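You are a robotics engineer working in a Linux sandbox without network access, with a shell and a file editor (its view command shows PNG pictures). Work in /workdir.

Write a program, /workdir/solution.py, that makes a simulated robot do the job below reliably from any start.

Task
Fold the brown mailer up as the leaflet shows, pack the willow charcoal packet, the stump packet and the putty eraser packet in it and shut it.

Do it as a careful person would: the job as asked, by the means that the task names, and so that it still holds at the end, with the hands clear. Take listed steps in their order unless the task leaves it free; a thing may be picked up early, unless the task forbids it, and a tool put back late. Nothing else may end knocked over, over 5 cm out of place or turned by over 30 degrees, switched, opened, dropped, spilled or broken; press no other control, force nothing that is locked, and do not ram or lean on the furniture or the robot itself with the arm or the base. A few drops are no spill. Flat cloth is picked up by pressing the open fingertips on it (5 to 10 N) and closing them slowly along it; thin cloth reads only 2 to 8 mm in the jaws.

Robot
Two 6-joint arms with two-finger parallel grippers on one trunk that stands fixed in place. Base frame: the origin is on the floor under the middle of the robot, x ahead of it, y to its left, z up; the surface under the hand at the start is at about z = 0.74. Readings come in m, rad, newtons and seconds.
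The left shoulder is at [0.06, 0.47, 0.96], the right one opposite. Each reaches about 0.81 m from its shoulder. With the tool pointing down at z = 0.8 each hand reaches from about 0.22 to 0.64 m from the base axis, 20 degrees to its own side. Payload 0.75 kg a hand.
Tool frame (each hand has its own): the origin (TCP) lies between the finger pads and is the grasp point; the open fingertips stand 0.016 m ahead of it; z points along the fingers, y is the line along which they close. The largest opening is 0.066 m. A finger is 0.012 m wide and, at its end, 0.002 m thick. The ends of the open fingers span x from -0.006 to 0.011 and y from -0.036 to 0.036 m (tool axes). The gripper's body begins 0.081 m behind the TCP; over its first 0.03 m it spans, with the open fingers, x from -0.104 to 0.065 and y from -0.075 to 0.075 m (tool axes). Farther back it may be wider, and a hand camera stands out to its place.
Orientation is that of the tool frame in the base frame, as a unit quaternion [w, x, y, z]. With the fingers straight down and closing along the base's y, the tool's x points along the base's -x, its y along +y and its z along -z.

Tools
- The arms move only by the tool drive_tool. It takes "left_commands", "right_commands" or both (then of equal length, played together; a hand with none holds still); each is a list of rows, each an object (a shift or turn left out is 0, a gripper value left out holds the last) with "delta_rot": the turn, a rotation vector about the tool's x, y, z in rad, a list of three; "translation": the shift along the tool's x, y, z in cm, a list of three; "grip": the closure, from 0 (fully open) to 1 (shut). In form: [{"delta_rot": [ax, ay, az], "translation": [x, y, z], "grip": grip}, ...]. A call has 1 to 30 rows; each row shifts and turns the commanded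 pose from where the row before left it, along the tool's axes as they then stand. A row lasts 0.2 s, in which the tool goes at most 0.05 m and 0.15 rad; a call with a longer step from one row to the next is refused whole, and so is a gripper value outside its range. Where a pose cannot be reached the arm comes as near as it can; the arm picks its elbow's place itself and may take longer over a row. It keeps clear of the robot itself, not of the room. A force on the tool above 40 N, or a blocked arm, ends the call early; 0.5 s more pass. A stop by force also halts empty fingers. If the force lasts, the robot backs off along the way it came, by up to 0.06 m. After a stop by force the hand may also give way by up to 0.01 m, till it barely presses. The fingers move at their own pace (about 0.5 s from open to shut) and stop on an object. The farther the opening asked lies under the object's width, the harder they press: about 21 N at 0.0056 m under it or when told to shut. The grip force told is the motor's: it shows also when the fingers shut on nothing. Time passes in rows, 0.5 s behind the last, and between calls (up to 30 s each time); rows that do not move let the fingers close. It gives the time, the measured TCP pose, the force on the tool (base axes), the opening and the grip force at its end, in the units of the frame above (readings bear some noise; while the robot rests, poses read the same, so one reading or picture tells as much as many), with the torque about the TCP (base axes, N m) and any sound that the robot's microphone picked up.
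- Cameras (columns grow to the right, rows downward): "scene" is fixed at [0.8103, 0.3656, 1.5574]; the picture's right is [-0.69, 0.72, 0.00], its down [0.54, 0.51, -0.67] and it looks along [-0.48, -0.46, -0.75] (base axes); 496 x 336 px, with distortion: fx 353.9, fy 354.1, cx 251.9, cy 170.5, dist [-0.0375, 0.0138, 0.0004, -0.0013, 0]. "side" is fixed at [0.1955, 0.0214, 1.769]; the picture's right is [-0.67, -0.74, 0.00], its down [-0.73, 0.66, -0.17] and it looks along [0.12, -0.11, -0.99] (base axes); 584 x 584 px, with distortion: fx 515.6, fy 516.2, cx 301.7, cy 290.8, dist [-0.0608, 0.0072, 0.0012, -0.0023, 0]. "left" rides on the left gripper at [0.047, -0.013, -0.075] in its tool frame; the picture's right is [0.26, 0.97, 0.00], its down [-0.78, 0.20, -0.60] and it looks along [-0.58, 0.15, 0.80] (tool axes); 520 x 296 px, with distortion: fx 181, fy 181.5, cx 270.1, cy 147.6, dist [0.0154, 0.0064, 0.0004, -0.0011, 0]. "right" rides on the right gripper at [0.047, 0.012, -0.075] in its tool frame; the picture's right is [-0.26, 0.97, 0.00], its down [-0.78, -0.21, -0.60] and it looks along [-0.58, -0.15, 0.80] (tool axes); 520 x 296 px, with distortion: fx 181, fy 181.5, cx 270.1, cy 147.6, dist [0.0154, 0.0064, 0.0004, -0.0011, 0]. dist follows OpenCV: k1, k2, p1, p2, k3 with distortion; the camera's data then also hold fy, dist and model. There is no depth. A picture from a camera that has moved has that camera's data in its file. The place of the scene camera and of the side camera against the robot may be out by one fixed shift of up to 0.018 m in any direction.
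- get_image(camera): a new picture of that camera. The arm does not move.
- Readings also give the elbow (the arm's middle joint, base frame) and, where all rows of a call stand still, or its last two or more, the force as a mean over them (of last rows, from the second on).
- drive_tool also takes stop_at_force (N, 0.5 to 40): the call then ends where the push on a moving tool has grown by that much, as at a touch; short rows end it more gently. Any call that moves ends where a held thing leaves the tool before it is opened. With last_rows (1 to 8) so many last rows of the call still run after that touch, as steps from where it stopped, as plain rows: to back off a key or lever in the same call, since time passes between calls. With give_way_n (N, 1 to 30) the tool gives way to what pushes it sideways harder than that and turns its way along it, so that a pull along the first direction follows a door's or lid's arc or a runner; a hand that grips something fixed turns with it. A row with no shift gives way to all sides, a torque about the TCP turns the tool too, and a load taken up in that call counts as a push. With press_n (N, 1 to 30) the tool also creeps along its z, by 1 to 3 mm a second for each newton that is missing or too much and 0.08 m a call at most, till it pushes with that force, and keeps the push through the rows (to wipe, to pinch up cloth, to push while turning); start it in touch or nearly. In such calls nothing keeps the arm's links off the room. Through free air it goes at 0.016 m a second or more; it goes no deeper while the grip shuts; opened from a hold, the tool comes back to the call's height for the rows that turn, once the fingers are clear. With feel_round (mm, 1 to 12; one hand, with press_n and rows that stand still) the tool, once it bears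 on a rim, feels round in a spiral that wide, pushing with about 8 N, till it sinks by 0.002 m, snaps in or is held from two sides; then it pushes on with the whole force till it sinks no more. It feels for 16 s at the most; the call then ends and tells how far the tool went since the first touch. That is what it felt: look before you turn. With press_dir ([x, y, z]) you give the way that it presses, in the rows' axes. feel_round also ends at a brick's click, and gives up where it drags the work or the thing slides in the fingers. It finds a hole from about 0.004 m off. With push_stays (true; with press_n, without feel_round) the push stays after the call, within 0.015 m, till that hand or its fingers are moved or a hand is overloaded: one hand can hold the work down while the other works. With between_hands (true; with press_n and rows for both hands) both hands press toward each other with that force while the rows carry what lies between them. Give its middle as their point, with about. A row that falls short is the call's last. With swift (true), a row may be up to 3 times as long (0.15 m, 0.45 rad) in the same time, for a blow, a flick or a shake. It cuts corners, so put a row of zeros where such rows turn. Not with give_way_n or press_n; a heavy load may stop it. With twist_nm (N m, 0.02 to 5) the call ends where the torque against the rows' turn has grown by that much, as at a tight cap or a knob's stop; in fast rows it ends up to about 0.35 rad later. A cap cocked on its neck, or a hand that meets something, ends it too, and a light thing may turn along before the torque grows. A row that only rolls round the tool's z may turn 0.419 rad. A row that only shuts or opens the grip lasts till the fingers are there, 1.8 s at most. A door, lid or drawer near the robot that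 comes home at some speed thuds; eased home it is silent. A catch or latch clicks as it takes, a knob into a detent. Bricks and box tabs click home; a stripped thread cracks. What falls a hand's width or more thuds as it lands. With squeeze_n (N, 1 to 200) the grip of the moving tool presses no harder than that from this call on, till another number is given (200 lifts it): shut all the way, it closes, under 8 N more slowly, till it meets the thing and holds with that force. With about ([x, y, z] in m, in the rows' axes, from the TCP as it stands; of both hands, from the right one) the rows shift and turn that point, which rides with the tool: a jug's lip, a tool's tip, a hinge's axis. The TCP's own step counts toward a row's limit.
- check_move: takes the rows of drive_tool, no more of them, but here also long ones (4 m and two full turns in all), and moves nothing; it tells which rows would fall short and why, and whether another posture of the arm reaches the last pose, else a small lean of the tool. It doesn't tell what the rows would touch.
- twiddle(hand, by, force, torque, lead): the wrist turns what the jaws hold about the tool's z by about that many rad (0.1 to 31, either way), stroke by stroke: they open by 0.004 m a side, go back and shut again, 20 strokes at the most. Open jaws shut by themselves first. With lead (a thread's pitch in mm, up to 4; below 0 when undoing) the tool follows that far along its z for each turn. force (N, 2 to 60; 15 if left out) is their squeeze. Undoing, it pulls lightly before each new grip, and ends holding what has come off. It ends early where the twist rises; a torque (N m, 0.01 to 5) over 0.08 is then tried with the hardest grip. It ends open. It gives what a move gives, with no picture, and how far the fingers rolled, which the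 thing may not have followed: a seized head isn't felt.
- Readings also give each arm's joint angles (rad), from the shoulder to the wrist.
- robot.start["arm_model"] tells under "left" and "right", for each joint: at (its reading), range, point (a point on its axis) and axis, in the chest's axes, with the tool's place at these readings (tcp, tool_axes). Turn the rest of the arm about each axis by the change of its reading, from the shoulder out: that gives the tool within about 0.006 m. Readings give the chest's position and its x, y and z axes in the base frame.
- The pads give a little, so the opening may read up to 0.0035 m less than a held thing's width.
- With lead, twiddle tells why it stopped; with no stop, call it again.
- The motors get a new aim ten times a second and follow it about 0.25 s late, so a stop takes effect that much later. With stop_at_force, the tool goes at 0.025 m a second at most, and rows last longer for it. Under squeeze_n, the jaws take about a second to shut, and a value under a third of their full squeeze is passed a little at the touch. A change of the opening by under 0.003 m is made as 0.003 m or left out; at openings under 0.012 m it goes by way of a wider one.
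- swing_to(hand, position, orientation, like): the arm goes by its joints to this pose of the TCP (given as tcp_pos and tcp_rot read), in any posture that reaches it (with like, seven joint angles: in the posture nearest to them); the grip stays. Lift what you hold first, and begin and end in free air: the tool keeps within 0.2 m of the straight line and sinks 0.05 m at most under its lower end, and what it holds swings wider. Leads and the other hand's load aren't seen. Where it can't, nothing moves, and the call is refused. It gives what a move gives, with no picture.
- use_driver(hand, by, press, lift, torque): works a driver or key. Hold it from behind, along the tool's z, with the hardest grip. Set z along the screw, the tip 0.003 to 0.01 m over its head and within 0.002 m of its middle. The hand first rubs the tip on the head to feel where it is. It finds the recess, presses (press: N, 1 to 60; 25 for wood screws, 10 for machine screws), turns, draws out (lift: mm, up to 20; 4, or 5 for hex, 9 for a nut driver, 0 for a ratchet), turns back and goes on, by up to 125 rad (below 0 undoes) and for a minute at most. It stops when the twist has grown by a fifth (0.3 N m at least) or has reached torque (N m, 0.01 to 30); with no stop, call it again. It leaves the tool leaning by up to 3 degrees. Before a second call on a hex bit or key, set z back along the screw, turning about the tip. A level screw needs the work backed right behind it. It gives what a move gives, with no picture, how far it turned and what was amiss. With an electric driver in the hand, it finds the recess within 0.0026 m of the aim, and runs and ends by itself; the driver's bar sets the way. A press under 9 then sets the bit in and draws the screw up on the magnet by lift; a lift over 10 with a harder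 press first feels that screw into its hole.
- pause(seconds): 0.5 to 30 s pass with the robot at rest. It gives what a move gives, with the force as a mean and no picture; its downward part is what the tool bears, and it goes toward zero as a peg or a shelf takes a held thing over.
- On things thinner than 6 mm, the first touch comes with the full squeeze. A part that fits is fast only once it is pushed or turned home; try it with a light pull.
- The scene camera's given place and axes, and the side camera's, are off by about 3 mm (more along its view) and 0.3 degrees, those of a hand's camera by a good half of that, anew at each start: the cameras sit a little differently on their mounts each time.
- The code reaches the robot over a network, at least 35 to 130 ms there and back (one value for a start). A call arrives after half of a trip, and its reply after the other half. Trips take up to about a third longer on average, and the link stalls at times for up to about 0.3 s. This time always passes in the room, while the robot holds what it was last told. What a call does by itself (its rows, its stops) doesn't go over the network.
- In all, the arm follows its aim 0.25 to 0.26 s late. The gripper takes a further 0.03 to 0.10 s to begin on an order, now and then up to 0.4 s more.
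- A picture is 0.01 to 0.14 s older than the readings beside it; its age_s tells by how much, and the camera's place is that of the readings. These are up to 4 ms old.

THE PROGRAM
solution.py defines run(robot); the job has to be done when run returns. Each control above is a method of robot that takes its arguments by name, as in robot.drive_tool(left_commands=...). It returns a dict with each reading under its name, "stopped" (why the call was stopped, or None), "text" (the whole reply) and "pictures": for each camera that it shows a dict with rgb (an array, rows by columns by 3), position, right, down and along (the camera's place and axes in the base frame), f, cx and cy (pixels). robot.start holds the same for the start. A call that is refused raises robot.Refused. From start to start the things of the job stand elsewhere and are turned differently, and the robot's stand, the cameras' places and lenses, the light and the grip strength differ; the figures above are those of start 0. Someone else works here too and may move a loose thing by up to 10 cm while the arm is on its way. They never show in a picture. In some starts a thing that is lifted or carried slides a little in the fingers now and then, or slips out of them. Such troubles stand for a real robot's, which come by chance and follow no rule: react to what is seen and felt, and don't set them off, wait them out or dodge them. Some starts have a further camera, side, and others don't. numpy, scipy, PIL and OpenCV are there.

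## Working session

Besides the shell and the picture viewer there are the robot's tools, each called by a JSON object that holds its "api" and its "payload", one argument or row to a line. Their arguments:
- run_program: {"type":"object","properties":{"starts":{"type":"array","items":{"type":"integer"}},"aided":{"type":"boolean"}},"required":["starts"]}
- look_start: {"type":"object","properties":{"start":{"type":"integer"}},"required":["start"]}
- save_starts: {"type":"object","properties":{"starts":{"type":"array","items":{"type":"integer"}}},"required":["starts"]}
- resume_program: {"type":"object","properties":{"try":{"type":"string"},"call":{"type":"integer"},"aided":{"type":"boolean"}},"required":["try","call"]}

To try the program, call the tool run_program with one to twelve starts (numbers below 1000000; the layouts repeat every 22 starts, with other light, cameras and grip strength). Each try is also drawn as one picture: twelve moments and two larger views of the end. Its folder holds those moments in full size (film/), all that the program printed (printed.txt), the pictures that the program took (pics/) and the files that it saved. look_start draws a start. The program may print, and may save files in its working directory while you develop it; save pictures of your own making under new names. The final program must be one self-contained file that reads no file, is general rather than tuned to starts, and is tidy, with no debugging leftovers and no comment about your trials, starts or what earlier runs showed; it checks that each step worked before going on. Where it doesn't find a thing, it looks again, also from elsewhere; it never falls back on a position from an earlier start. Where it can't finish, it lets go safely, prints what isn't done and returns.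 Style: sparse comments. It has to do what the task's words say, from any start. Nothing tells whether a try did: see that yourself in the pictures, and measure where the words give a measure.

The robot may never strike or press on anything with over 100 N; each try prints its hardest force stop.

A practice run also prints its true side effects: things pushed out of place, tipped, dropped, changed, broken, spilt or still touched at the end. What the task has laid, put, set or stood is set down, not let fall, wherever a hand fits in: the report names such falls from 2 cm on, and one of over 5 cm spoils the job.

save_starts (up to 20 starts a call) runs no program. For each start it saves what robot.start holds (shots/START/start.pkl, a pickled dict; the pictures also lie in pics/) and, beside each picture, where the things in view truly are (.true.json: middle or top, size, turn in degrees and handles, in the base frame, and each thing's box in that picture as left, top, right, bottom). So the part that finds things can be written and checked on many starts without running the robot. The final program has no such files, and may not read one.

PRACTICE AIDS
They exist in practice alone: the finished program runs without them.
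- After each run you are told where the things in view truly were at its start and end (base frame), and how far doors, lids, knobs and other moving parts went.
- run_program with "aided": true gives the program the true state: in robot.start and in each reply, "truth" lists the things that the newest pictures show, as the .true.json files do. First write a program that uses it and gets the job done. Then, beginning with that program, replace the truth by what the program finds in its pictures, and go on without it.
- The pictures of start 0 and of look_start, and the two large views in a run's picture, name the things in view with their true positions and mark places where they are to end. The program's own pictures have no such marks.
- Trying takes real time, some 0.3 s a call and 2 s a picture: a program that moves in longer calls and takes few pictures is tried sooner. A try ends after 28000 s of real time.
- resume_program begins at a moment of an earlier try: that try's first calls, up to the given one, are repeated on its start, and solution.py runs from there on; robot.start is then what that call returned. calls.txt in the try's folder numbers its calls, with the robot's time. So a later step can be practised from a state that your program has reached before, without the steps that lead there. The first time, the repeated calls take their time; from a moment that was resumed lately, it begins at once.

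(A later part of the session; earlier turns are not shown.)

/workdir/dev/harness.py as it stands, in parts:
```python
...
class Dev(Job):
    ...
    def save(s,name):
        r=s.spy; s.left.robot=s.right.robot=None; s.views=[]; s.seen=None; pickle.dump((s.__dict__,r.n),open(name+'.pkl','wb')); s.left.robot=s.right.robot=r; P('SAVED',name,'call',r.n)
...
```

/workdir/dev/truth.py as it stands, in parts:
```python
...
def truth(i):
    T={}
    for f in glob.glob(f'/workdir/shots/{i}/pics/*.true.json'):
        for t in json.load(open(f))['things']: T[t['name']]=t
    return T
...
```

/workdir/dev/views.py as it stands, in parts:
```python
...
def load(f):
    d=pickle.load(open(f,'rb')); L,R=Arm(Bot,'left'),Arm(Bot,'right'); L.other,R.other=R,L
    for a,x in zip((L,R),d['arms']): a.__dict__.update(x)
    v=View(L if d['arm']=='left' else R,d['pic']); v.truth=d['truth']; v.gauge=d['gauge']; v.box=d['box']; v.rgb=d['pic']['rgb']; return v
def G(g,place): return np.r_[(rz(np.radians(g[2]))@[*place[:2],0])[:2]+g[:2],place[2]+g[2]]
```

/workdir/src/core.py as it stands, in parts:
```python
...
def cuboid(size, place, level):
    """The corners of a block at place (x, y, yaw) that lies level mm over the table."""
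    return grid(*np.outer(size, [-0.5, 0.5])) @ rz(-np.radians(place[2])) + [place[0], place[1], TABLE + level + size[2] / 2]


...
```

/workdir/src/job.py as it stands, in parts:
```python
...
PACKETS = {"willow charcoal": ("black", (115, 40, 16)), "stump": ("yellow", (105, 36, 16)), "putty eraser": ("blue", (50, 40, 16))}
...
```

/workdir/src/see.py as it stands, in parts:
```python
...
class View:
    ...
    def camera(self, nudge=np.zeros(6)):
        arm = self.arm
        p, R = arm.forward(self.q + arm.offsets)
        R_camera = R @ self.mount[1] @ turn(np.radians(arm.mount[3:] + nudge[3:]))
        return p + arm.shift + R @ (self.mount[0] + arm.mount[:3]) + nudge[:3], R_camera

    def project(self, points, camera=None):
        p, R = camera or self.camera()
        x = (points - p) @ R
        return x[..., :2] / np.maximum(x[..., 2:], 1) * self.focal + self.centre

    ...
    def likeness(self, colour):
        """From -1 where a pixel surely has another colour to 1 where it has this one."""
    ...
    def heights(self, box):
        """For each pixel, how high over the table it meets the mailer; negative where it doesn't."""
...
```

```bash
cd /workdir && cat src/core.py src/plan.py
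```

```text
from contextlib import suppress
from functools import partial

import cv2
import numpy as np
from scipy.ndimage import gaussian_filter, map_coordinates
from scipy.optimize import least_squares, minimize
from scipy.spatial import ConvexHull, cKDTree
from scipy.spatial.transform import Rotation

# Lengths are in mm, angles in degrees, except joint angles (rad).
TABLE = 740.0
UP = np.array([0.0, 0.0, 1.0])
OPEN = 66.0
FINGERTIP = np.array([4.0, 0.0, 16.0])
UPPER_ARM, ELBOW_SKEW, FOREARM, HAND = 305.85, 0.19595, 300.0, 199.7
FLANGE = np.array([[0.0, 0, 1], [0, 1, 0], [-1, 0, 0]])


class Trouble(Exception):
    pass


def turn(vector):
    return Rotation.from_rotvec(vector).as_matrix()


def turn_of(matrix):
    return Rotation.from_matrix(matrix).as_rotvec()


def spin(axis, angle):
    c, s, i, j = np.cos(angle), np.sin(angle), (axis + 1) % 3, (axis + 2) % 3
    R = np.zeros(np.shape(angle) + (3, 3))
    R[..., axis, axis], R[..., i, i], R[..., j, j], R[..., j, i], R[..., i, j] = 1, c, c, s, -s
    return R


rx, ry, rz = (partial(spin, axis) for axis in range(3))


def cos(degrees):
    return np.cos(np.radians(degrees))


def sin(degrees):
    return np.sin(np.radians(degrees))


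def wrap(degrees, period=360):
    return (degrees + period / 2) % period - period / 2


def length(vectors):
    return np.linalg.norm(vectors, axis=-1)


def apply(R, vectors):
    return (R @ vectors[..., None])[..., 0]


def grid(*axes):
    return np.stack(np.meshgrid(*axes, indexing="ij"), -1).reshape(-1, len(axes))


def block(*spans, step=25):
    return grid(*[np.linspace(a, b, 2 + int((b - a) / step)) for a, b in spans])


def cuboid(size, place, level):
    """The corners of a block at place (x, y, yaw) that lies level mm over the table."""
    return grid(*np.outer(size, [-0.5, 0.5])) @ rz(-np.radians(place[2])) + [place[0], place[1], TABLE + level + size[2] / 2]


def lean(azimuth, tilt, roll=0, skew=0):
    """Fingers tilted from straight down toward azimuth, and by skew to its left; roll 0 has the camera below."""
    azimuth, tilt, roll, skew = np.radians([azimuth, tilt, roll, skew])
    return rz(azimuth) @ ry(-tilt) @ rx(skew) @ np.diag([-1.0, 1, -1]) @ rz(roll)


def toward(R, way):
    """The unit vector along the jaws' line that points most nearly along way."""
    return R[:, 1] * np.sign(R[:, 1] @ way)


def fingers(opening):
    """Points on the two fingers, in the tool's axes from the point between the fingertips."""
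    sections = ((0, -7, 7, 0, 2), (25, -14, 14, 2, 14), (50, -21, 20, 3, 28), (75, -28, 27, 5, 30))
    return [np.array([(x, s * (opening / 2 + y), -back) for back, x0, x1, y0, y1 in sections
                      for x in (x0, x1) for y in (y0, y1)]) for s in (1, -1)]


class Arm:
    """One arm, with its calibration. A pose is the point between the fingertips and the tool's orientation."""

    def __init__(self, robot, name):
        self.robot, self.name, self.other = robot, name, None
        self.side = s = 1 if name == "left" else -1
        self.shoulder = np.array([60.0, 470.0 * s, 960.0])
        self.body = [block((-39, 21), (-75, 75), (-130, -97)), block((-36, 28), (-36, 36), (-230, -130), step=40),
                     block((-114, -59), (-25, 25), (-165, -100)), block((26, 61), (-13 * s - 18, -13 * s + 18), (-118, -88))]
        self.offsets, self.shift, self.mount = np.zeros(6), np.zeros(3), np.zeros(6)
        self.opening, self.holds, self.raised, self.clicks = OPEN, None, 0, 0
        self.heading, self.pressing, self.load, self.greys = np.zeros(6), False, np.zeros((0, 3)), []
        self.read(robot.start)
        self.sync()

    def read(self, reply):
        j, s = reply[self.name + "_joint angles"], -self.side
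        self.q = np.array([s * j[0], j[1], j[3], s * j[4], j[5], s * j[6]])
        self.rounding = 1000 * np.array(reply[self.name + "_tcp_pos"]) - self.forward(self.q)[0]
        self.width = 1000 * reply[self.name + "_gripper_width"]

    def call(self, control, **arguments):
        try:
            reply = getattr(self.robot, control)(**arguments)
        except self.robot.Refused as refusal:
            raise Trouble(f"{control} was refused: {refusal}")
        if "left_tcp_pos" in reply:
            self.read(reply)
            self.other.read(reply)
        self.clicks += "click" in reply["text"]
        return reply

    def sync(self):
        self.q_aim, self.bias = self.q.copy(), np.zeros(6)
        self.q_sent = self.q + self.lag(self.q)

    def anchor(self):
        """After a move through free air: takes up what is left between the hand and its aim."""
        self.q_aim, self.bias = self.q.copy(), self.q_sent - self.q - self.lag(self.q)

    def links(self, q):
        """The elbow, the wrist and the tool's orientation."""
        q = np.asarray(q).T
        upper = rz(q[0]) @ ry(q[1])
        fore = upper @ ry(q[2] - np.pi / 2)
        elbow = self.shoulder + upper @ ry(ELBOW_SKEW)[:, 2] * UPPER_ARM
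        return elbow, elbow + fore[..., 0] * FOREARM, fore @ rx(q[3]) @ ry(q[4]) @ rx(q[5]) @ FLANGE

    def hand(self, opening):
        return np.vstack([*self.body, *fingers(opening), self.load])

    def cloud(self, q, opening):
        """Points on the hand and along the forearm, and how far the arm stands out round each."""
        (p, R), (elbow, wrist, _), hand = self.pose(q), self.links(q + self.offsets), self.hand(opening)
        forearm = np.linspace(elbow, wrist, 7, axis=-2) + self.shift
        points = np.concatenate([hand @ np.swapaxes(R, -1, -2) + p[..., None, :], forearm], -2)
        return points, np.r_[np.zeros(len(hand)), np.full(7, 38)]

    def forward(self, q):
        _, wrist, R = self.links(q)
        return wrist + R[..., 2] * HAND, R

    def pose(self, q):
        p, R = self.forward(q + self.offsets)
        return p + self.shift + R @ FINGERTIP, R

    def now(self):
        p, R = self.pose(self.q)
        return p + self.rounding, R

    def aim(self):
        return self.pose(self.q_aim)

    def solve(self, p, R):
        """The joints for these poses, and how far they are inside the arm's limits."""
        w = p - self.shift - R @ (FINGERTIP + UP * HAND) - self.shoulder
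        span = length(w)
        d = np.clip(span, 10, 605)
        q0 = np.arctan2(w[..., 1], w[..., 0])
        q1 = np.arccos(w[..., 2] / span) - ELBOW_SKEW - np.arccos((UPPER_ARM ** 2 + d * d - FOREARM ** 2) / (2 * UPPER_ARM * d))
        q2 = np.pi + ELBOW_SKEW - np.arccos((UPPER_ARM ** 2 + FOREARM ** 2 - d * d) / (2 * UPPER_ARM * FOREARM))
        M = ry(np.pi / 2 - q1 - q2) @ rz(-q0) @ R @ FLANGE.T
        q = np.stack([q0, q1, q2, np.arctan2(M[..., 1, 0], -M[..., 2, 0]), np.arccos(np.clip(M[..., 0, 0], -1, 1)),
                      np.arctan2(M[..., 0, 1], M[..., 0, 2])], -1) - self.offsets
        a = np.degrees(np.moveaxis(q, -1, 0))
        return q, np.min([599 - span, (span - 160) / 2, 3 * (69.3 - a[1]), 174 - abs(a[3]), a[4] - 7, 125 - a[4], 174 - abs(a[5])], 0)

    def joints(self, p, R):
        q, slack = self.solve(p, R)
        if slack < 0:
            raise Trouble(f"the {self.name} arm cannot reach {np.round(p)}")
        return q

    def softness(self, p):
        """By how far the hand has to aim into the table at p to press with about 5 N."""
        return (length((p - self.shoulder)[:2]) / 240) ** 2

    def lag(self, q):
        """What friction and sag take from each joint, by the way it last went."""
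        elbow, wrist = UPPER_ARM * np.sin(q[1] + ELBOW_SKEW) / 1000, FOREARM * np.sin(q[1] + q[2]) / 1000
        rising = np.array([2, 0.5 - 31 * elbow, 11 - 52 * wrist, 4.5, 2.6, 1])
        falling = np.array([-2, -14.5 - 93 * elbow, 3 - 80 * wrist, -4.5, -7.3, -1])
        return (rising + falling + self.heading * (rising - falling)) / 2000

    def rows(self, q, opening):
        """The rows that bring the joints to q: one, or two where one would be too long."""
        self.heading = np.clip(self.heading + (q - self.q_aim) / 0.001, -1, 1)
        if self.pressing:
            self.heading[1] = 1
        start, self.q_aim, self.q_sent = self.q_sent, q, q + self.lag(q) + self.bias
        for count in (2, 3):
            p, R = self.forward(np.linspace(start, self.q_sent, count))
            back = np.swapaxes(R[:-1], 1, 2)
            shifts, turns = apply(back, np.diff(p, axis=0)), turn_of(back @ R[1:])
            if length(shifts).max() < 49 and length(turns).max() < 0.148:
                break
        rows = [{"translation": (shift / 10).tolist(), "delta_rot": twist.tolist()} for shift, twist in zip(shifts, turns)]
        if opening != self.opening:
            self.opening = opening
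            rows[0]["grip"] = float(np.clip(1 - opening / OPEN, 0, 1))
        return rows

    def grips(self):
        return self.opening == 0 and bool(self.holds or len(self.load))

    def drive(self, joints, opening=None, **options):
        ahead, stops = list(zip(joints, np.broadcast_to(self.opening if opening is None else opening, len(joints)))), 0
        while ahead:
            rows, sent = [], []
            while ahead and len(rows) < 29:
                sent.append(ahead.pop(0))
                rows += self.rows(*sent[-1])
            stop = self.call("drive_tool", **{self.name + "_commands": rows}, **options)["stopped"]
            (p, R), (p_aim, R_aim) = self.now(), self.aim()
            if stop or length(p - p_aim) > 25 or length(turn_of(R.T @ R_aim)) > 0.15:
                self.sync()
                # Card that the fingers only push or guide may well part from them.
                concerned = self.other if self.other.name + " hand" in str(stop) else self
                if "left the tool" not in str(stop) or concerned.grips() or stops > 2:
                    raise Trouble(f"the {self.name} arm was held up" + (f" ({stop})" if stop else ""))
                ahead, stops = sent[np.argmin([abs(q - self.q).max() for q, _ in sent]):] + ahead, stops + 1
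                self.opening = self.width

    def play(self, poses, opening=None, **options):
        """One row for each pose."""
        joints = [self.joints(*pose) for pose in poses]
        if np.abs(np.diff([self.q_aim] + joints, axis=0)).max() > 0.7:
            raise Trouble(f"the {self.name} wrist would have to flip")
        self.drive(joints, opening, **options)

    def move(self, *way, step=25.0, opening=None, **options):
        """Straight lines through the poses of way, at step mm a row."""
        (p0, R0), poses = self.aim(), []
        for p, R in way:
            twist = turn_of(R0.T @ R)
            n = int(max(1, np.ceil(length(p - p0) / step - 1e-3), np.ceil(length(twist) / 0.11)))
            poses += [(p0 + (p - p0) * k / n, R0 @ turn(twist * k / n)) for k in range(1, n + 1)]
            p0, R0 = p, R
        self.play(poses, opening, **options)

    def arc(self, way):
        """The rows that lead through the poses of way by the joints."""
        q0, joints = self.q_aim, []
        for pose in way:
            q = self.joints(*pose)
            p, R = self.forward(np.linspace(q0, q, 21))
            pace = max(length(np.diff(p, axis=0)).max() / 36, length(turn_of(np.swapaxes(R[:-1], 1, 2) @ R[1:])).max() / 0.125)
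            joints += list(np.linspace(q0, q, 1 + int(np.ceil(max(20 * pace, np.abs(q - q0).max() / 0.25, 1))))[1:])
            q0 = q
        return np.array(joints)

    def jaws(self, opening, squeeze=200, rows=3):
        self.drive([self.q_aim] * rows, opening, squeeze_n=squeeze)

    def settle(self, within=1.5, tries=2):
        """Takes out what friction has left between the hand and its aim."""
        q_aim = self.q_aim
        for _ in range(tries):
            if length(self.now()[0] - self.pose(q_aim)[0]) > within:
                self.anchor()
                self.drive([q_aim] * 2)

    def wait(self, seconds):
        for _ in range(int(np.ceil(seconds / 30))):
            self.call("pause", seconds=seconds / np.ceil(seconds / 30))
from steps import *


def outside(gaps):
    return length(np.maximum(gaps, 0)) + np.minimum(gaps.max(-1), 0)


def placed(points, places):
    """Points about the origin, turned and shifted to each of the places."""
    return points @ rz(-np.radians(places[:, 2])) + (places * [1, 1, 0])[:, None]


def thinned(points, cell=12):
    return points[np.unique(np.round(points / cell), axis=0, return_index=True)[1]]


class Room:
    """What the hands and the card have to keep off: the robot's platform, the leaflet, the board with its packets."""

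    def __init__(self):
        self.near, self.far, self.board = 190.0, 648.0, None

    def measure(self, blank):
        x = blank.edges()[:, 0]
        self.near, self.far = x.min(), max(self.far, x.min() + 450, x.max() + 25)

    def gap(self, points):
        x, z = points[..., 0], points[..., 2]
        gap = np.minimum(outside(np.stack([x - 185, z - 833], -1)), self.far + 0.68 * np.maximum(z - TABLE - 28, 0) - x)
        if self.board is None:
            return gap
        local = abs((points - [*self.board[:2], TABLE]) @ rz(np.radians(self.board[2])))
        return np.min([gap, outside(local - [70, 130, 18]), outside(local - [58, 105, 34])], 0)


class Ghost:
    """Stands in for an arm while steps are rehearsed, and notes its poses."""

    def __init__(self, arm, box):
        self.arm, self.name, self.side, self.width, self.softness = arm, arm.name, arm.side, 50.0, arm.softness
        self.opening, self.holds, self.raised, self.load = arm.opening, arm.holds, arm.raised, arm.load
        self.poses, self.openings, self.legs = [], [], []
        if arm.holds:
            p, R = arm.aim()
            self.move((box.local(p) + UP * TABLE, box.axes.T @ R))

    def play(self, poses, opening=None, **_):
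        self.openings += list(np.broadcast_to(self.opening if opening is None else opening, len(poses)))
        self.poses += poses
        self.opening = self.openings[-1]

    def move(self, *way, opening=None, **_):
        self.play(list(way), opening)

    def jaws(self, opening, **_):
        self.opening = opening

    def aim(self):
        return self.poses[-1]

    def solve(self, *_):
        return None, 0

    def rest(self, *_):
        pass

    now, anchor, settle, wait = aim, rest, rest, rest

    def slack(self, places):
        p, R = map(np.array, zip(*self.poses))
        q, slack = self.arm.solve(placed(p, places), rz(np.radians(places[:, 2]))[:, None] @ R)
        jumps = abs(np.diff(q, axis=1, prepend=q[:, :1])).max(2)
        jumps[:, self.legs] = 0
        return np.where(jumps.max(1) > 2.5, -50, slack.min(1))

    def can_carry(self, places):
        """Whether the arm can take what it holds through these places."""
        p, R = self.poses[0]
        q, slack = self.arm.solve(placed(p[None], places)[:, 0], rz(np.radians(places[:, 2])) @ R)
        return slack.min() >= min(slack[0], 0) and abs(np.diff(q, axis=0)).max() < 1

    def sweep(self):
        return np.vstack([self.arm.hand(w) @ R.T + p for (p, R), w in zip(self.poses, self.openings)])


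class Rehearsal(Steps):
    """Goes through steps with the mailer at the origin and without moving, to tell where there is room for them."""

    def __init__(self, job, script):
        self.left, self.right = Ghost(job.left, job.box), Ghost(job.right, job.box)
        self.left.other, self.right.other = self.right, self.left
        self.room, self.box, self.fixed = job.room, job.box.moved((0, 0, 0)), job.fixed
        self.edges = thinned(self.box.edges())
        self.card = self.edges[(self.edges[:, 2] < TABLE + 50) | (self.edges[:, 0] > 150)]
        self.rests = np.array([(-51, -88, 0), (-51, 88, 0) if self.box.angles["front"] > 60 else (-96, 133, 0)])
        for step, *arguments in script:
            step(self, *[getattr(self, a.name) if isinstance(a, Arm) else a for a in arguments])

    def travel(self, arm, pose, opening=None):
        arm.legs.append(len(arm.poses))
        arm.move(pose, opening=opening)

    def clasp(self, arm, panel, layers=1):
        arm.holds, arm.raised = panel, 0

    def margins(self, places, card=np.zeros((0, 3))):
        ghosts = [ghost for ghost in (self.left, self.right) if ghost.poses]
        margins = np.min([ghost.slack(places) for ghost in ghosts], 0)
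        hands = thinned(np.vstack([ghost.sweep() for ghost in ghosts]))
        points = np.vstack([hands[(hands[:, 2] < 870) | (hands[:, 0] > 180)], card])
        for i in np.nonzero(margins > -5)[0]:
            margins[i] = min(margins[i], self.room.gap(placed(points, places[i:i + 1])).min())
        return margins

    def best_place(self, start, home, avoid=None):
        """A place near home that has room for the steps, keeps the card off the points to avoid and can be reached from start."""
        places = np.vstack([start, grid(np.arange(320, 461, 14.0), np.arange(40, 311, 18), np.arange(-35, 22, 7))])
        margins = np.minimum(self.margins(places, self.card), placed(self.rests, places)[..., 0].min(1) - self.room.near + 20)
        if avoid is not None:
            gaps = cKDTree(avoid).query(placed(self.edges, places), distance_upper_bound=45)[0]
            margins = np.minimum(margins, gaps.min(1) - 20)
        worth = np.minimum(margins, 15) - length((places - home) * [1, 1, 4]) / 16
        worth[0] += 3
        holder = self.left if self.left.arm.holds else self.right
        for i in np.argsort(-worth):
            way = np.linspace(start, places[i], 9)
            gaps = self.room.gap(placed(self.card, way)).min(1)
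            if gaps.min() >= min(gaps[0], gaps[-1], 12) - 2 and holder.can_carry(way):
                return places[i], margins[i]
```

```bash
cd /workdir && cat dev/harness.py dev/full.py dev/build.py dev/views.py; ls runs/093_start71 | tail -40; tail -40 runs/093_start71/log.txt | cut -c1-220
```

```text
"dev job: logging, checkpoints, truth beside the estimate"
import sys,os,pickle,inspect,time; sys.path[:0]=['/workdir/src','/workdir/dev']
from job import *
import job
np.set_printoptions(precision=1,suppress=True,linewidth=220)
_log=[None]
def P(*a):
    if _log[0] is None: _log[0]=open('log.txt','w')
    print(*a,file=_log[0],flush=True)
def short(n): return n.replace('brown mailer ','').replace('lid wing','wing').replace('tuck flap','tuck').replace('wall top','top').replace(' wall','')
PIVOT={'front':(-51.5,0),'back':(51.5,0),'lid':(114.5,0),'tuck':(214.3,0)}
for n,s in (('left',1),('right',-1)):
    PIVOT.update({n+' front ear':(-83.7,s*85),n+' back ear':(83.7,s*85),n+' wing':(162.85,s*77.1),n+' outer':(0,s*88.3),n+' top':(0,s*151.25),n+' inner':(0,s*158.1)})
class Spy:
    "counts and logs the calls"
    def __init__(s,robot,n=0,check=True): s.r=robot; s.n=n; s.start=robot.start; s.Refused=robot.Refused; s.check=check; s.t=0; s.truth={}; s.last=None; s.pic=None
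    def __getattr__(s,name):
        if name.startswith('__'): raise AttributeError(name)
        def f(**k):
            if name=='drive_tool' and s.check:
                c=s.r.check_move(**{a:b for a,b in k.items() if a.endswith('commands')}); s.n+=1
                if c['text']!='every row is in reach': P('  CHECK',s.n,c['text'][:300])
            o=getattr(s.r,name)(**k); s.n+=1
            if name!='get_image':
                s.t=o.get('t',s.t); s.last=o
                t=[l for l in o['text'].split('\n') if l and not l.startswith(('left','right','chest','t:','stops so'))]
                if t or o['stopped']: P('  call',s.n,str(t or o['stopped'])[:250])
            else:
                if 'heard' in o.get('text',''): P('  pic call',s.n,o['text'][-80:])
                s.truth={short(t['name']):t for t in o.get('truth',[])}; s.pic=o['pictures'][k['camera']]
            return o
        return f
def truth_box(S,old):
    m=S.get('brown mailer'); ang={k:t['now'] for k,t in S.items() if k in PANELS and 'now' in t}
    A=dict(old.angles) if old else dict.fromkeys(PANELS,0.0); A.update(ang); M=Mailer(0,0,0,A)
    a=[];x=[]
    if m: a.append([0,0]); x.append(m['centre'][:2])
    for k in ang:
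        p=PANELS[k][0]; ok=True
        while p!='base': ok&=p in ang; p=PANELS[p][0]
        if ok: a.append(M.on(k,*PIVOT[k])[:2]); x.append(S[k]['pivot'][:2])
    if len(a)<3: return Mailer(*old.place,A)
    a=np.array(a)@[1,1j]; x=1000*np.array(x)@[1,1j]; yaw=np.angle(((x-x.mean())*(a-a.mean()).conj()).sum()); c=x.mean()-np.exp(1j*yaw)*a.mean()
    return Mailer(c.real,c.imag,np.degrees(yaw),A)
def ab(k): return k.replace('left ','L').replace('right ','R').replace('front ear','fe').replace('back ear','be')
def show(b,S=None): return '(%.0f %.0f %.1f) '%tuple(b.place)+' '.join('%s=%.0f%s'%(ab(k),a,'?' if S and k not in S else '') for k,a in b.angles.items() if abs(a)>1.7)
_last={}
def brief(b,S):
    "only the creases that changed since they were last shown"
    o=[k for k in b.angles if k in S and abs(b.angles[k]-_last.get(k,0))>2.5]; _last.update({k:b.angles[k] for k in o})
    return '(%.0f %.0f %.1f) '%tuple(b.place)+' '.join('%s=%.0f'%(ab(k),b.angles[k]) for k in o) if S else ''
class Dev(Job):
    notes=True; gauge=np.zeros(3); extra=('scene',)
    @property
    def spy(s): return s.left.robot
    def G(s,place):
        "true place -> own frame"
        return np.r_[(rz(np.radians(s.gauge[2]))@[*place[:2],0])[:2]+s.gauge[:2],place[2]+s.gauge[2]]
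    def true(s,cams,S=None):
        S=dict(S or {})
        for c in cams: s.spy.get_image(camera=c); S.update(s.spy.truth)
        return S
    def tbox(s,S):
        b=truth_box(S,s.box)
        return b if (b.place==s.box.place).all() else b.moved(s.G(b.place))
    @property
    def aided(s): return 'truth' in s.spy.start
    def snap(s,arm):
        v=super().snap(arm); v.picture=s.spy.pic; v.truth=s.spy.truth; v.n=s.spy.n; s.views=getattr(s,'views',[])[-3:]+[v]
        pickle.dump(dict(arm=arm.name,pic=s.spy.pic,arms=[{k:x for k,x in a.__dict__.items() if k not in('robot','other')} for a in (s.left,s.right)],truth=v.truth,box=s.box,gauge=s.gauge),open('v%04d.pkl'%v.n,'wb'))
        return v
    def report(s,tag,*a):
        if tag=='survey': s.survey=getattr(s,'survey','')+' %.2f'%a[0]; return
        if tag=='located' and a[0]==1: return
        P(tag,*['%.2f'%x if isinstance(x,float) else x for x in a])
    def calibrate(s):
        s.survey=''
        try: super().calibrate()
        finally: P('CAL',s.survey,'box',s.box.place,*[f'{a.name} {np.degrees(a.offsets)} {a.shift}' for a in (s.left,s.right)])
        S=s.true(('scene',),s.spy.truth) if s.aided else {}
        if 'brown mailer' in S:
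            t=truth_box(S,None); a=s.box.yaw-t.yaw; s.gauge=np.r_[s.box.place[:2]-(rz(np.radians(a))@[t.x,t.y,0])[:2],a]; P('true',t.place)
    def free_hands(s):
        import traceback; e=sys.exc_info()[1]
        P('TROUBLE #%d'%s.spy.n,s.doing,'|',repr(e),[f'{t.name}:{t.lineno}' for t in traceback.extract_tb(e.__traceback__)][1:])
        if 'injected' not in str(e):
            from PIL import Image
            S={}
            for c in ('scene','left','right'): Image.fromarray(np.asarray(s.spy.get_image(camera=c)['pictures'][c]['rgb'])).save('my_%d_%s.png'%(s.spy.n,c)); S.update(s.spy.truth)
            b=s.tbox(S); P('   state',show(b,S),*[f'| {a.name[0]} {b.local(a.now()[0])} w {a.width:.1f}' for a in (s.left,s.right)])
        super().free_hands()
    def look(s,arm,*loose):
        before=s.box; t0=time.process_time(); n0=s.spy.n
        try: super().look(arm,*loose)
        finally:
            est=s.box; v=s.views[-1]; o=''; b=est; S={}
            if s.aided:
                S=s.true(s.extra,v.truth); b=s.tbox(S); m=S.get('brown mailer',{})
                o='| z %.0f tilt %s err %s '%(1000*m.get('centre',[0,0,0.7414])[2]-741.4,m.get('tilt'),est.place-b.place)+' '.join('%s%+.0f'%(ab(k),est.angles[k]-b.angles[k]) for k in b.angles if k in S and abs(est.angles[k]-b.angles[k])>3)
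            pickle.dump(dict(views=[w.n for w in s.views if w.n>n0],before=before,fixed=s.fixed,loose=loose,truth=b,seen=list(S),est=est),open('l%04d.pkl'%v.n,'wb'))
            P('look',arm.name[0],'#%d t%.0f'%(v.n,s.spy.t),'(%.0f %.0f %.1f)'%tuple(est.place),*['%s=%.0f'%(ab(k),est.angles[k]) for k in loose],'ag %.2f'%getattr(est,'agreement',0),o)
    def spot(s,view,name,near=None):
        f=super().spot(view,name,near); t=view.truth.get(name+' packet')
        if f and t: e=f[0]-s.G([*(1000*np.array(t['centre'][:2])),t['yaw']]); P('     err',np.r_[e[:2],wrap(e[2],180),f[1]+748-1000*t['centre'][2]],'local',s.box.local(np.r_[f[0][:2],TABLE]))
        return f
    def note(s,tag):
        if not s.notes: return
        S=s.true(('scene',)) if s.aided else {}; b=s.tbox(S)
        P('   ',tag,'#%d'%s.spy.n,brief(b,S),*[f'| {a.name[0]} at {b.local(a.now()[0])} err {(a.now()[0]-a.aim()[0])@b.axes} w {a.width:.1f}' for a in (s.left,s.right) if length(b.local(a.now()[0]))<250])
        s.fault(tag)
    def tips(s,tag,arm=None):
        if not s.notes: return
        a=arm or s.left; S=s.true((a.name,)) if s.aided else {}; b=s.tbox(S); p,R=a.now(); T=[b.local(p+k*R[:,1]*a.width/2) for k in (1,-1)]
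        o=''
        if len(a.load):
            t=S.get(s.doing[12:]); T=[b.local(p)]
            if t: o='packet %s tilt %s'%(b.local(np.r_[s.G([*(1000*np.array(t['centre'][:2])),0])[:2],1000*t['centre'][2]])-T[0],t.get('tilt'))
        P('   ',tag,'#%d'%s.spy.n,brief(b,S),'tips',*T,'w %.1f'%a.width,'err',(p-a.aim()[0])@b.axes,'F',s.spy.last[a.name+'_contact_force'],o)
        s.fault(tag,a)
    def tab(s,tag,a):
        if not s.notes: return
        h=a.name; S=s.true((h,)) if s.aided else {}; b=s.tbox(S); A=[b.angles[f'{h} {k}'] for k in ('outer','top','inner')]
        P('   ',tag,'#%d'%s.spy.n,np.array(A),'tab',b.local(b.on(h+' inner',0,a.side*222.1))[1:].round(2).tolist(),'w %.1f'%a.width,'at',b.local(a.now()[0]),'f/b %.0f %.0f'%(b.angles['front'],b.angles['back']),'tilt',S.get('brown mailer',{}).get('tilt'),[k for k in ('outer','top','inner') if f'{h} {k}' not in S] or '')
        s.fault(tag)
    def tuck(s,tag):
        S=s.true(('scene','left','right')); b=s.tbox(S); m=S.get('brown mailer',{}); o=''
        for a in (s.left,s.right):
            p,R=a.now(); F,t=b.frame('lid'); o+=f' | {a.name[0]} '+' '.join(str((p+k*R[:,1]*a.width/2-t)@F) for k in ((1,-1) if a.width>15 else (0,)))+' w %.1f'%a.width
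        P('   tuck',tag,'(%.0f %.0f %.1f)'%tuple(b.place),*['%s=%.0f'%(k,b.angles[k]) if k in S else k+'?' for k in ('back','lid','tuck')],'z %.0f'%(1000*m.get('centre',[0,0,0])[2]-741.4),'tilt',m.get('tilt'),o)
        s.fault(tag)
    faults=()
    def fault(s,tag,arm=None):
        for f in s.faults:
            if f[0] in s.doing and f[1]==tag:
                s.faults=[g for g in s.faults if g is not f]; P('FAULT',f)
                if f[2:]: s.spy.drive_tool(right_commands=[{'grip':0.1}]); s.spy.drive_tool(right_commands=[{'grip':1}]); s.right.wait(0.5)
                raise Trouble('injected')
    def save(s,name):
        r=s.spy; s.left.robot=s.right.robot=None; s.views=[]; s.seen=None; pickle.dump((s.__dict__,r.n),open(name+'.pkl','wb')); s.left.robot=s.right.robot=r; P('SAVED',name,'call',r.n)
def begin(robot,resume=None,cls=Dev,check=True):
    if type(robot).__name__=='Fake': return robot.dry(resume)
    if resume:
        d,n=pickle.load(open('/workdir/runs/'+resume+'.pkl','rb')); J=cls.__new__(cls); J.__dict__.update(d); J.left.robot=J.right.robot=Spy(robot,n,check); J.left.pressing=J.right.pressing=False
        return J
    return cls(Spy(robot,0,check))

def parts(J,names='begin walls left_side right_side packets lid'):
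    try:
        for n in names.split(): getattr(J,n)(); J.save(n)
        P('FINISHED t%.0f'%J.spy.t)
    except Exception as e:
        if type(J).__name__=='DryJob': raise
        J.free_hands()
    for a in (J.left,J.right):
        with suppress(Trouble): J.park(a)
def guarded(f):
    import traceback
    def run(robot):
        try: f(robot)
        except Exception as e:
            if type(robot).__name__=='Fake': raise
            P('ENDED',type(e).__name__,e,[f'{t.name}:{t.lineno}' for t in traceback.extract_tb(e.__traceback__)][2:])
    return run
import sys; sys.path.insert(0,'/workdir/dev')
from harness import *
@guarded
def run(robot): parts(begin(robot,check=False))
"src/*.py -> one file: python3 dev/build.py OUT"
import re,sys
out=[]
for name in ('core','model','see','steps','plan','job'):
    s=open(f'/workdir/src/{name}.py').read()
    s=re.sub(r'^from \w+ import \*\n','',s,flags=re.M)
    s=re.sub(r'^ +self\.(note|tips|tab|tuck|report)\(.*\n','',s,flags=re.M)
    s=re.sub(r'^    def note\(self.*\n    tips = .*\n\n','',s,flags=re.M)
    s=re.sub(r'^    def report\(self.*\n\n','',s,flags=re.M)
    out.append(s.strip('\n'))
head='''"""Folds the brown mailer, packs the three packets in it and shuts it."""\n\n'''
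open(sys.argv[1],'w').write(head+'\n\n\n'.join(out)+'\n')
"rebuilds saved views offline"
import sys,glob,pickle; sys.path[:0]=['/workdir/src','/workdir/dev']
from see import *
np.set_printoptions(precision=2,suppress=True,linewidth=200)
_start=pickle.load(open('/workdir/shots/0/start.pkl','rb'))
class Bot: start=_start
def load(f):
    d=pickle.load(open(f,'rb')); L,R=Arm(Bot,'left'),Arm(Bot,'right'); L.other,R.other=R,L
    for a,x in zip((L,R),d['arms']): a.__dict__.update(x)
    v=View(L if d['arm']=='left' else R,d['pic']); v.truth=d['truth']; v.gauge=d['gauge']; v.box=d['box']; v.rgb=d['pic']['rgb']; return v
def G(g,place): return np.r_[(rz(np.radians(g[2]))@[*place[:2],0])[:2]+g[:2],place[2]+g[2]]
v0093.pkl
v0111.pkl
v0125.pkl
v0140.pkl
v0158.pkl
v0167.pkl
v0172.pkl
v0189.pkl
v0199.pkl
v0213.pkl
v0230.pkl
v0236.pkl
v0263.pkl
v0267.pkl
v0275.pkl
v0288.pkl
v0300.pkl
v0306.pkl
v0322.pkl
v0328.pkl
v0354.pkl
v0363.pkl
v0367.pkl
v0370.pkl
v0384.pkl
v0388.pkl
v0395.pkl
v0399.pkl
v0403.pkl
v0417.pkl
v0421.pkl
v0428.pkl
v0433.pkl
v0437.pkl
v0451.pkl
v0455.pkl
v0462.pkl
v0466.pkl
v0470.pkl
walls.pkl
TROUBLE #370 packing the willow charcoal packet | Trouble('the willow charcoal packet is not where it was') ['<lambda>:395', 'transfer:377']
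   state (367 109 0.8) front=90 back=89 lid=-40? Lfe=90 Lbe=89 Louter=90 Ltop=94 Linner=86 Rfe=90 Rbe=89? Router=90? Rtop=92 Rinner=87 | l [-50.7  34.9  46.8] w 2.3 | r [  -6.3 -234.9   97.7] w 61.7
look r #384 t788 (366 110 0.3) ag 0.83 | z -0 tilt 0 err [-0.4  0.6 -0.4] 
spot willow charcoal
spot willow charcoal
board [ 375.6 -209.4    6.9] 0.90
spot willow charcoal 0.69 [ 365.4 -123.4    7.2] 18
     err [-1.5 -0.2 -1.   0. ] local [  -2.2 -233.8    0. ]
grasp 1 22 14.42
station [366.2 110.3   0.3] 14.42
look r #399 t805 (369 110 1.0) ag 0.83 | z -0 tilt 0 err [-0.2  0.4 -0.5] 
spot willow charcoal
TROUBLE #403 packing the willow charcoal packet | Trouble('the willow charcoal packet is not where it was') ['<lambda>:395', 'transfer:377']
   state (369 109 1.6) front=91 back=89 lid=-39? Lfe=90 Lbe=89 Louter=90 Ltop=94 Linner=85 Rfe=90 Rbe=89? Router=90? Rtop=92 Rinner=87 | l [-50.5  37.8  46.6] w 2.3 | r [  -9.7 -233.8  100.9] w 61.7
look r #417 t827 (368 112 0.4) ag 0.84 | z -0 tilt 0 err [-0.4  0.6 -0.5] 
spot willow charcoal
spot willow charcoal
board [ 375.4 -209.1    7. ] 0.89
spot willow charcoal 0.69 [ 365.2 -123.3    7.1] 18
     err [-1.6 -0.  -1.1  0. ] local [  -4.9 -235.3    0. ]
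grasp 1 22 15
station [376.  94.  -7.] 27.37
look r #433 t847 (379 90 -6.7) ag 0.80 | z -0 tilt 0 err [-0.   0.5 -0.4] 
spot willow charcoal
TROUBLE #437 packing the willow charcoal packet | Trouble('the willow charcoal packet is not where it was') ['<lambda>:395', 'transfer:377']
   state (380 89 -6.2) front=91 back=89 lid=-38? Lfe=90 Lbe=89 Louter=90 Ltop=95 Linner=85 Rfe=90 Rbe=89? Router=90? Rtop=92 Rinner=85? | l [-50.6  38.7  47.1] w 2.3 | r [   6.7 -213.8   99. ] w 61.7
look r #451 t870 (380 93 -7.0) ag 0.82 | z 1 tilt 0 err [ 0.   0.4 -0.6] 
spot willow charcoal
spot willow charcoal
board [ 375.3 -209.     7.1] 0.90
spot willow charcoal 0.67 [ 364.9 -123.6    7.7] 18
     err [-1.9 -0.3 -0.5  0. ] local [  11.7 -216.7    0. ]
grasp 1 22 15
station [379.8  92.9  -7. ] 26.50
look r #466 t887 (381 92 -7.2) ag 0.80 | z -0 tilt 0 err [-0.3  0.7 -0.5] 
spot willow charcoal
TROUBLE #470 packing the willow charcoal packet | Trouble('the willow charcoal packet is not where it was') ['<lambda>:395', 'transfer:377']
   state (381 91 -6.9) front=91 back=90 lid=-38? Lfe=90 Lbe=89 Louter=90 Ltop=95 Linner=85 Rfe=90 Rbe=89? Router=90? Rtop=92 Rinner=85? | l [-50.5  37.3  46.9] w 2.3 | r [  10.1 -214.5   99.3] w 61.7
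TROUBLE #481 packing the willow charcoal packet | Trouble('it did not work in several tries') ['packets:475', 'pack:395', 'achieve:240']
   state (381 92 -6.9) front=91 back=90? lid=-38 Lfe=90 Lbe=89 Louter=90 Ltop=95 Linner=85 Rfe=89? Rbe=89? Router=90? Rtop=92 Rinner=85? | l [-48.6  80.6 169.2] w 42.2 | r [ -16.2 -221.   171.9] w 65.7
```

```bash
cd /workdir && cat > dev/spotvis.py <<'E'
import sys; sys.path[:0]=['/workdir/dev']
from views import *
from PIL import Image
out=[]
for f in sys.argv[3:]:
    v=load(f); L=v.likeness(sys.argv[2]); H=v.heights(v.box)
    im=np.asarray(v.rgb).astype(np.uint8)
    g=np.uint8(127+127*L)[...,None].repeat(3,2); g[H>=34]=g[H>=34]*[1,0.5,0.5]
    l=np.uint8(np.clip((v.light-2.3)*75,0,255))[...,None].repeat(3,2)
    out.append(np.hstack([im,g,l]))
    print(f,'bright',np.percentile(v.light[v.free>0],[10,25,50,75,90]))
Image.fromarray(np.vstack(out)).save(sys.argv[1])
E
python3 dev/spotvis.py v/s71.png black runs/093_start71/v0363.pkl runs/093_start71/v0367.pkl runs/093_start71/v0370.pkl; grep -n "spot" runs/093_start71/log.txt | head
```

```text
runs/093_start71/v0363.pkl bright [4.69 5.07 5.21 5.34 5.39]
runs/093_start71/v0367.pkl bright [4.71 4.84 5.06 5.23 5.3 ]
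runs/093_start71/v0370.pkl bright [3.88 4.5  4.93 5.22 5.33]
84:spot willow charcoal 0.62 [ 364.8 -122.8    8.7] 18
88:spot willow charcoal
92:spot willow charcoal
93:spot willow charcoal
95:spot willow charcoal 0.69 [ 365.4 -123.4    7.2] 18
100:spot willow charcoal
104:spot willow charcoal
105:spot willow charcoal
107:spot willow charcoal 0.69 [ 365.2 -123.3    7.1] 18
112:spot willow charcoal
```

View /workdir/v/s71.png

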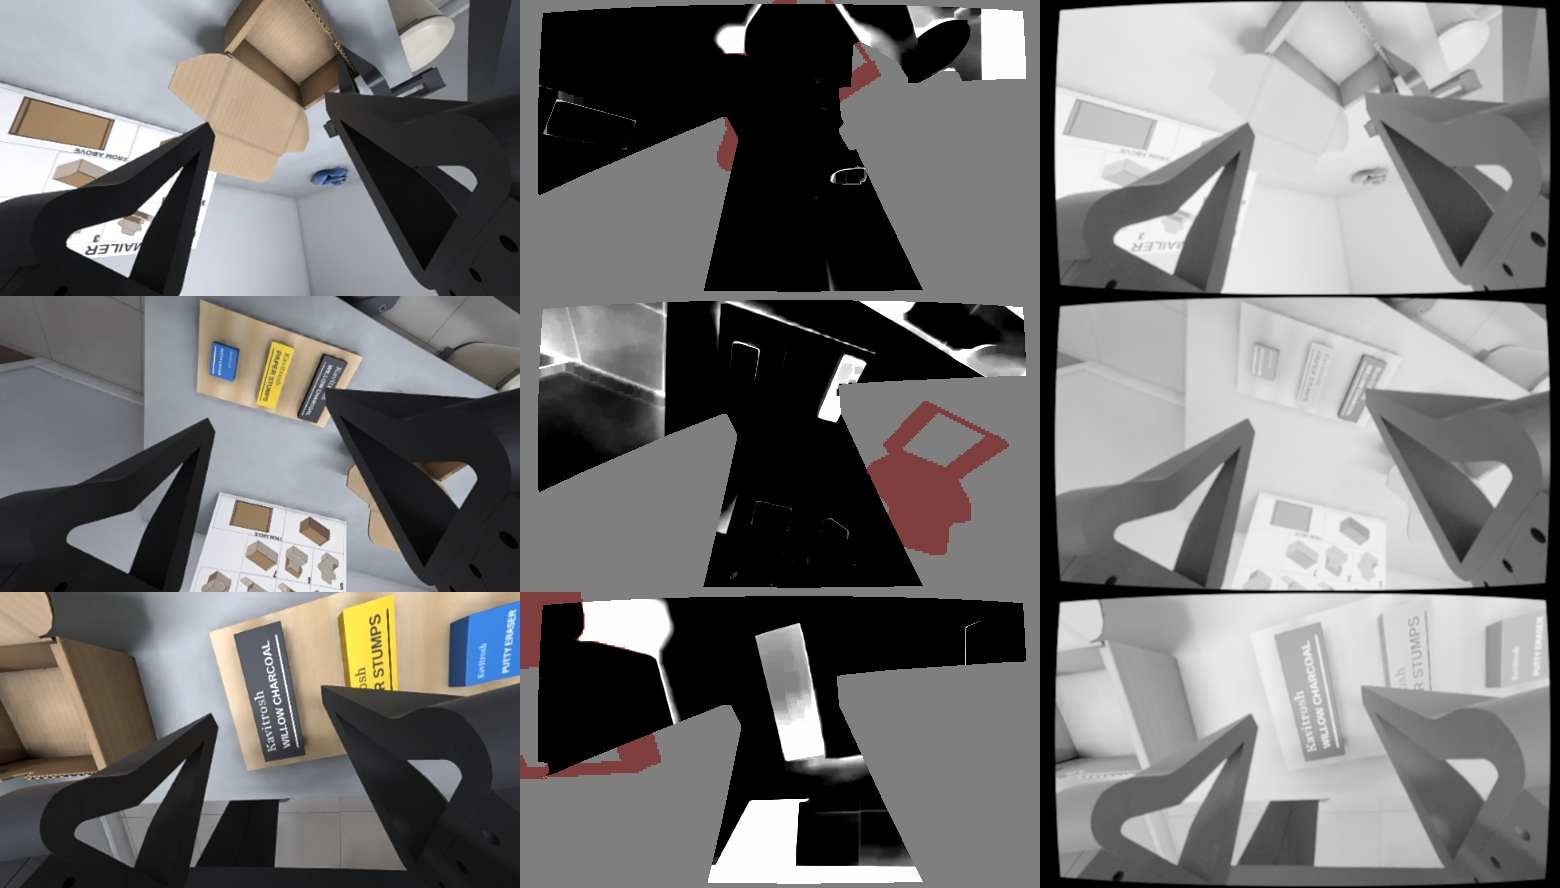

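```bash
cd /workdir && cat > dev/dark.py <<'E'
import sys; sys.path[:0]=['/workdir/dev']
from views import *
from job import PACKETS
from multiprocessing import Pool
def one(f):
    try: v=load(f)
    except Exception as e: return None
    t=v.truth.get('willow charcoal packet')
    if not t or v.arm.name!='right' or t.get('tilt',0)>5: return None
    c=1000*np.array(t['centre']); pl=G(v.gauge,[c[0],c[1],t['yaw']]); lev=c[2]-748
    if lev>20: return None
    pts=cuboid((105,32,16),pl,lev); pts=pts[pts[:,2]>pts[:,2].mean()]
    px=v.project(pts); m=np.zeros(v.free.shape,np.uint8); cv2.fillConvexPoly(m,cv2.convexHull(np.int32(px)),1)
    m=(m>0)&(v.free>0)&(v.heights(v.box)<lev+16)
    if m.sum()<400: return None
    bright=np.percentile(v.light[v.free>0],75)
    d=bright-v.light
    let=int(12*v.focal[0]/(v.camera()[0][2]-TABLE-30))|1
    d=cv2.morphologyEx(np.float32(d),cv2.MORPH_CLOSE,np.ones((let,let)))
    w=(v.tint[0]-v.tint[2])
    table=(v.free>0)&(abs(w)<0.12)&~m
    return f,int(m.sum()),lev,v.camera()[0][2]-TABLE,*np.percentile(d[m],[10,50,90]),np.median(w[m])
fs=sorted(glob.glob('runs/089_*/v0[3-5]*.pkl')+glob.glob('runs/093_*/v0[3-5]*.pkl')+glob.glob('runs/088_*/v0[3-5]*.pkl'))
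R=[r for r in Pool(8).map(one,fs) if r]
print(len(R))
R.sort(key=lambda r:r[5])
for r in R[:30]: print(r[0],r[1],'lev %.0f h %.0f d %.2f %.2f %.2f w %.2f'%r[2:])
print(np.percentile([r[5] for r in R],[0,5,25,50,75,100]), np.percentile([r[7] for r in R],[0,5,50,95,100]))
E
nproc; time python3 dev/dark.py
```

```text
2
359
runs/093_start75/v0411.pkl 1202 lev 3 h 258 d 0.23 0.32 1.53 w 0.79
runs/088_start32/v0410.pkl 1302 lev 3 h 264 d 0.18 0.32 1.28 w 0.93
runs/088_start35/v0410.pkl 1157 lev 3 h 344 d 0.08 0.33 1.22 w 1.18
runs/088_start35/v0439.pkl 1083 lev 3 h 344 d 0.10 0.33 0.73 w 1.17
runs/089_start56/v0356.pkl 1191 lev 3 h 267 d 0.17 0.33 1.54 w 0.74
runs/088_start32/v0416.pkl 1558 lev 3 h 344 d 0.21 0.34 1.38 w 0.98
runs/088_start18/v0413.pkl 1102 lev 3 h 261 d 0.29 0.34 1.50 w 0.98
runs/088_start18/v0416.pkl 1286 lev 3 h 263 d 0.23 0.34 1.51 w 1.02
runs/089_start65/v0430.pkl 1102 lev 3 h 262 d 0.26 0.34 1.50 w 0.99
runs/088_start18/v0426.pkl 1145 lev 3 h 261 d 0.23 0.34 1.58 w 0.97
runs/088_start32/v0389.pkl 1102 lev 3 h 262 d 0.27 0.34 1.59 w 0.91
runs/088_start32/v0419.pkl 1142 lev 3 h 262 d 0.26 0.35 1.56 w 0.90
runs/088_start30/v0406.pkl 1125 lev 3 h 260 d 0.29 0.35 1.38 w 1.06
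runs/088_start32/v0392.pkl 1528 lev 3 h 348 d 0.23 0.35 1.42 w 1.03
runs/088_start18/v0389.pkl 1201 lev 3 h 264 d 0.27 0.35 1.67 w 1.06
runs/089_start60/v0388.pkl 1244 lev 3 h 263 d 0.23 0.36 1.54 w 0.92
runs/088_start18/v0396.pkl 1231 lev 3 h 262 d 0.28 0.36 1.63 w 1.05
runs/088_start32/v0407.pkl 1103 lev 3 h 261 d 0.25 0.36 1.57 w 0.90
runs/088_start35/v0433.pkl 1366 lev 3 h 289 d 0.16 0.36 1.12 w 1.09
runs/093_start73/v0411.pkl 1148 lev 3 h 263 d 0.29 0.37 1.48 w 1.19
runs/088_start35/v0430.pkl 1129 lev 3 h 260 d 0.22 0.37 1.42 w 1.17
runs/093_start77/v0425.pkl 1188 lev 3 h 263 d 0.29 0.37 1.52 w 0.91
runs/089_start60/v0368.pkl 1184 lev 3 h 263 d 0.31 0.37 1.46 w 0.92
runs/089_start65/v0461.pkl 1341 lev 3 h 295 d 0.26 0.38 1.42 w -0.02
runs/088_start35/v0414.pkl 1119 lev 3 h 259 d 0.22 0.38 1.49 w 1.18
runs/089_start60/v0397.pkl 1078 lev 3 h 260 d 0.32 0.38 1.51 w 0.95
runs/089_start60/v0385.pkl 1076 lev 3 h 259 d 0.32 0.38 1.49 w 0.94
runs/089_start53/v0428.pkl 419 lev 3 h 343 d 0.34 0.38 0.47 w 1.20
runs/088_start42/v0373.pkl 2774 lev 3 h 197 d 0.04 0.39 1.33 w 1.02
runs/093_start72/v0447.pkl 1089 lev 3 h 266 d 0.33 0.39 0.95 w 1.18
[0.32 0.36 0.56 0.77 0.89 1.16] [-0.39 -0.03  0.01  1.13  1.24]
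real	0m17.889s
user	0m30.297s
sys	0m4.575s
```

```bash
cd /workdir && sed -i 's/^R.sort.*/R=[r for r in R if abs(r[7])<0.2 and r[4]>0.4 or r[2]>10]; R.sort(key=lambda r:r[4]); print(len(R))/' dev/dark.py && python3 dev/dark.py
```

```text
359
241
runs/093_start67/v0339.pkl 2862 lev 18 h 248 d 0.20 0.41 0.64 w 0.40
runs/093_start68/v0332.pkl 768 lev 18 h 366 d 0.32 0.90 1.00 w 0.02
runs/093_start67/v0356.pkl 1862 lev 18 h 266 d 0.36 0.65 0.84 w 0.42
runs/093_start67/v0371.pkl 1815 lev 18 h 263 d 0.42 0.67 0.84 w 0.42
runs/089_start58/v0541.pkl 1089 lev 5 h 267 d 0.43 0.92 1.82 w 0.18
runs/093_start67/v0362.pkl 679 lev 18 h 380 d 0.44 0.68 0.97 w 0.12
runs/093_start67/v0390.pkl 690 lev 18 h 378 d 0.44 0.76 0.98 w 0.04
runs/093_start67/v0377.pkl 686 lev 18 h 377 d 0.44 0.76 0.97 w 0.03
runs/093_start67/v0416.pkl 690 lev 18 h 379 d 0.44 0.75 0.98 w 0.03
runs/093_start67/v0403.pkl 657 lev 18 h 380 d 0.45 0.77 0.98 w 0.02
runs/093_start67/v0384.pkl 1833 lev 18 h 265 d 0.45 0.69 0.91 w 0.42
runs/088_start18/v0481.pkl 1183 lev 4 h 262 d 0.46 0.81 1.87 w 0.10
runs/089_start59/v0394.pkl 9014 lev 3 h 135 d 0.47 0.62 1.17 w -0.00
runs/093_start68/v0434.pkl 798 lev 18 h 344 d 0.48 0.95 1.02 w 0.02
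runs/093_start67/v0345.pkl 593 lev 18 h 358 d 0.49 0.77 0.97 w 0.03
runs/093_start71/v0437.pkl 4489 lev 18 h 201 d 0.49 0.53 0.80 w -0.03
runs/093_start71/v0470.pkl 4428 lev 18 h 201 d 0.49 0.53 0.83 w -0.03
runs/089_start58/v0352.pkl 8569 lev 3 h 139 d 0.50 0.66 1.19 w -0.01
runs/093_start71/v0370.pkl 4546 lev 18 h 199 d 0.50 0.55 0.78 w -0.03
runs/093_start71/v0403.pkl 4354 lev 18 h 202 d 0.51 0.55 0.85 w -0.03
runs/093_start67/v0397.pkl 1822 lev 18 h 266 d 0.51 0.71 1.02 w 0.42
runs/089_start58/v0423.pkl 8045 lev 3 h 141 d 0.52 0.70 1.19 w -0.02
runs/089_start58/v0401.pkl 7960 lev 3 h 141 d 0.52 0.69 1.20 w -0.01
runs/089_start58/v0379.pkl 7741 lev 3 h 143 d 0.54 0.71 1.19 w -0.02
runs/093_start74/v0373.pkl 4398 lev 18 h 200 d 0.54 0.62 0.96 w -0.02
runs/093_start74/v0376.pkl 8062 lev 18 h 155 d 0.54 0.62 1.13 w -0.03
runs/093_start67/v0410.pkl 1793 lev 18 h 265 d 0.55 0.80 1.41 w 0.41
runs/088_start42/v0433.pkl 1089 lev 3 h 262 d 0.56 0.99 1.92 w 0.08
runs/089_start65/v0392.pkl 1030 lev 3 h 323 d 0.56 0.63 0.80 w 0.00
runs/089_start65/v0327.pkl 4504 lev 18 h 197 d 0.57 0.68 0.98 w -0.02
[0.41 0.64 0.74 0.87 0.95 1.16] [-0.03 -0.03  0.    0.04  0.42]
```

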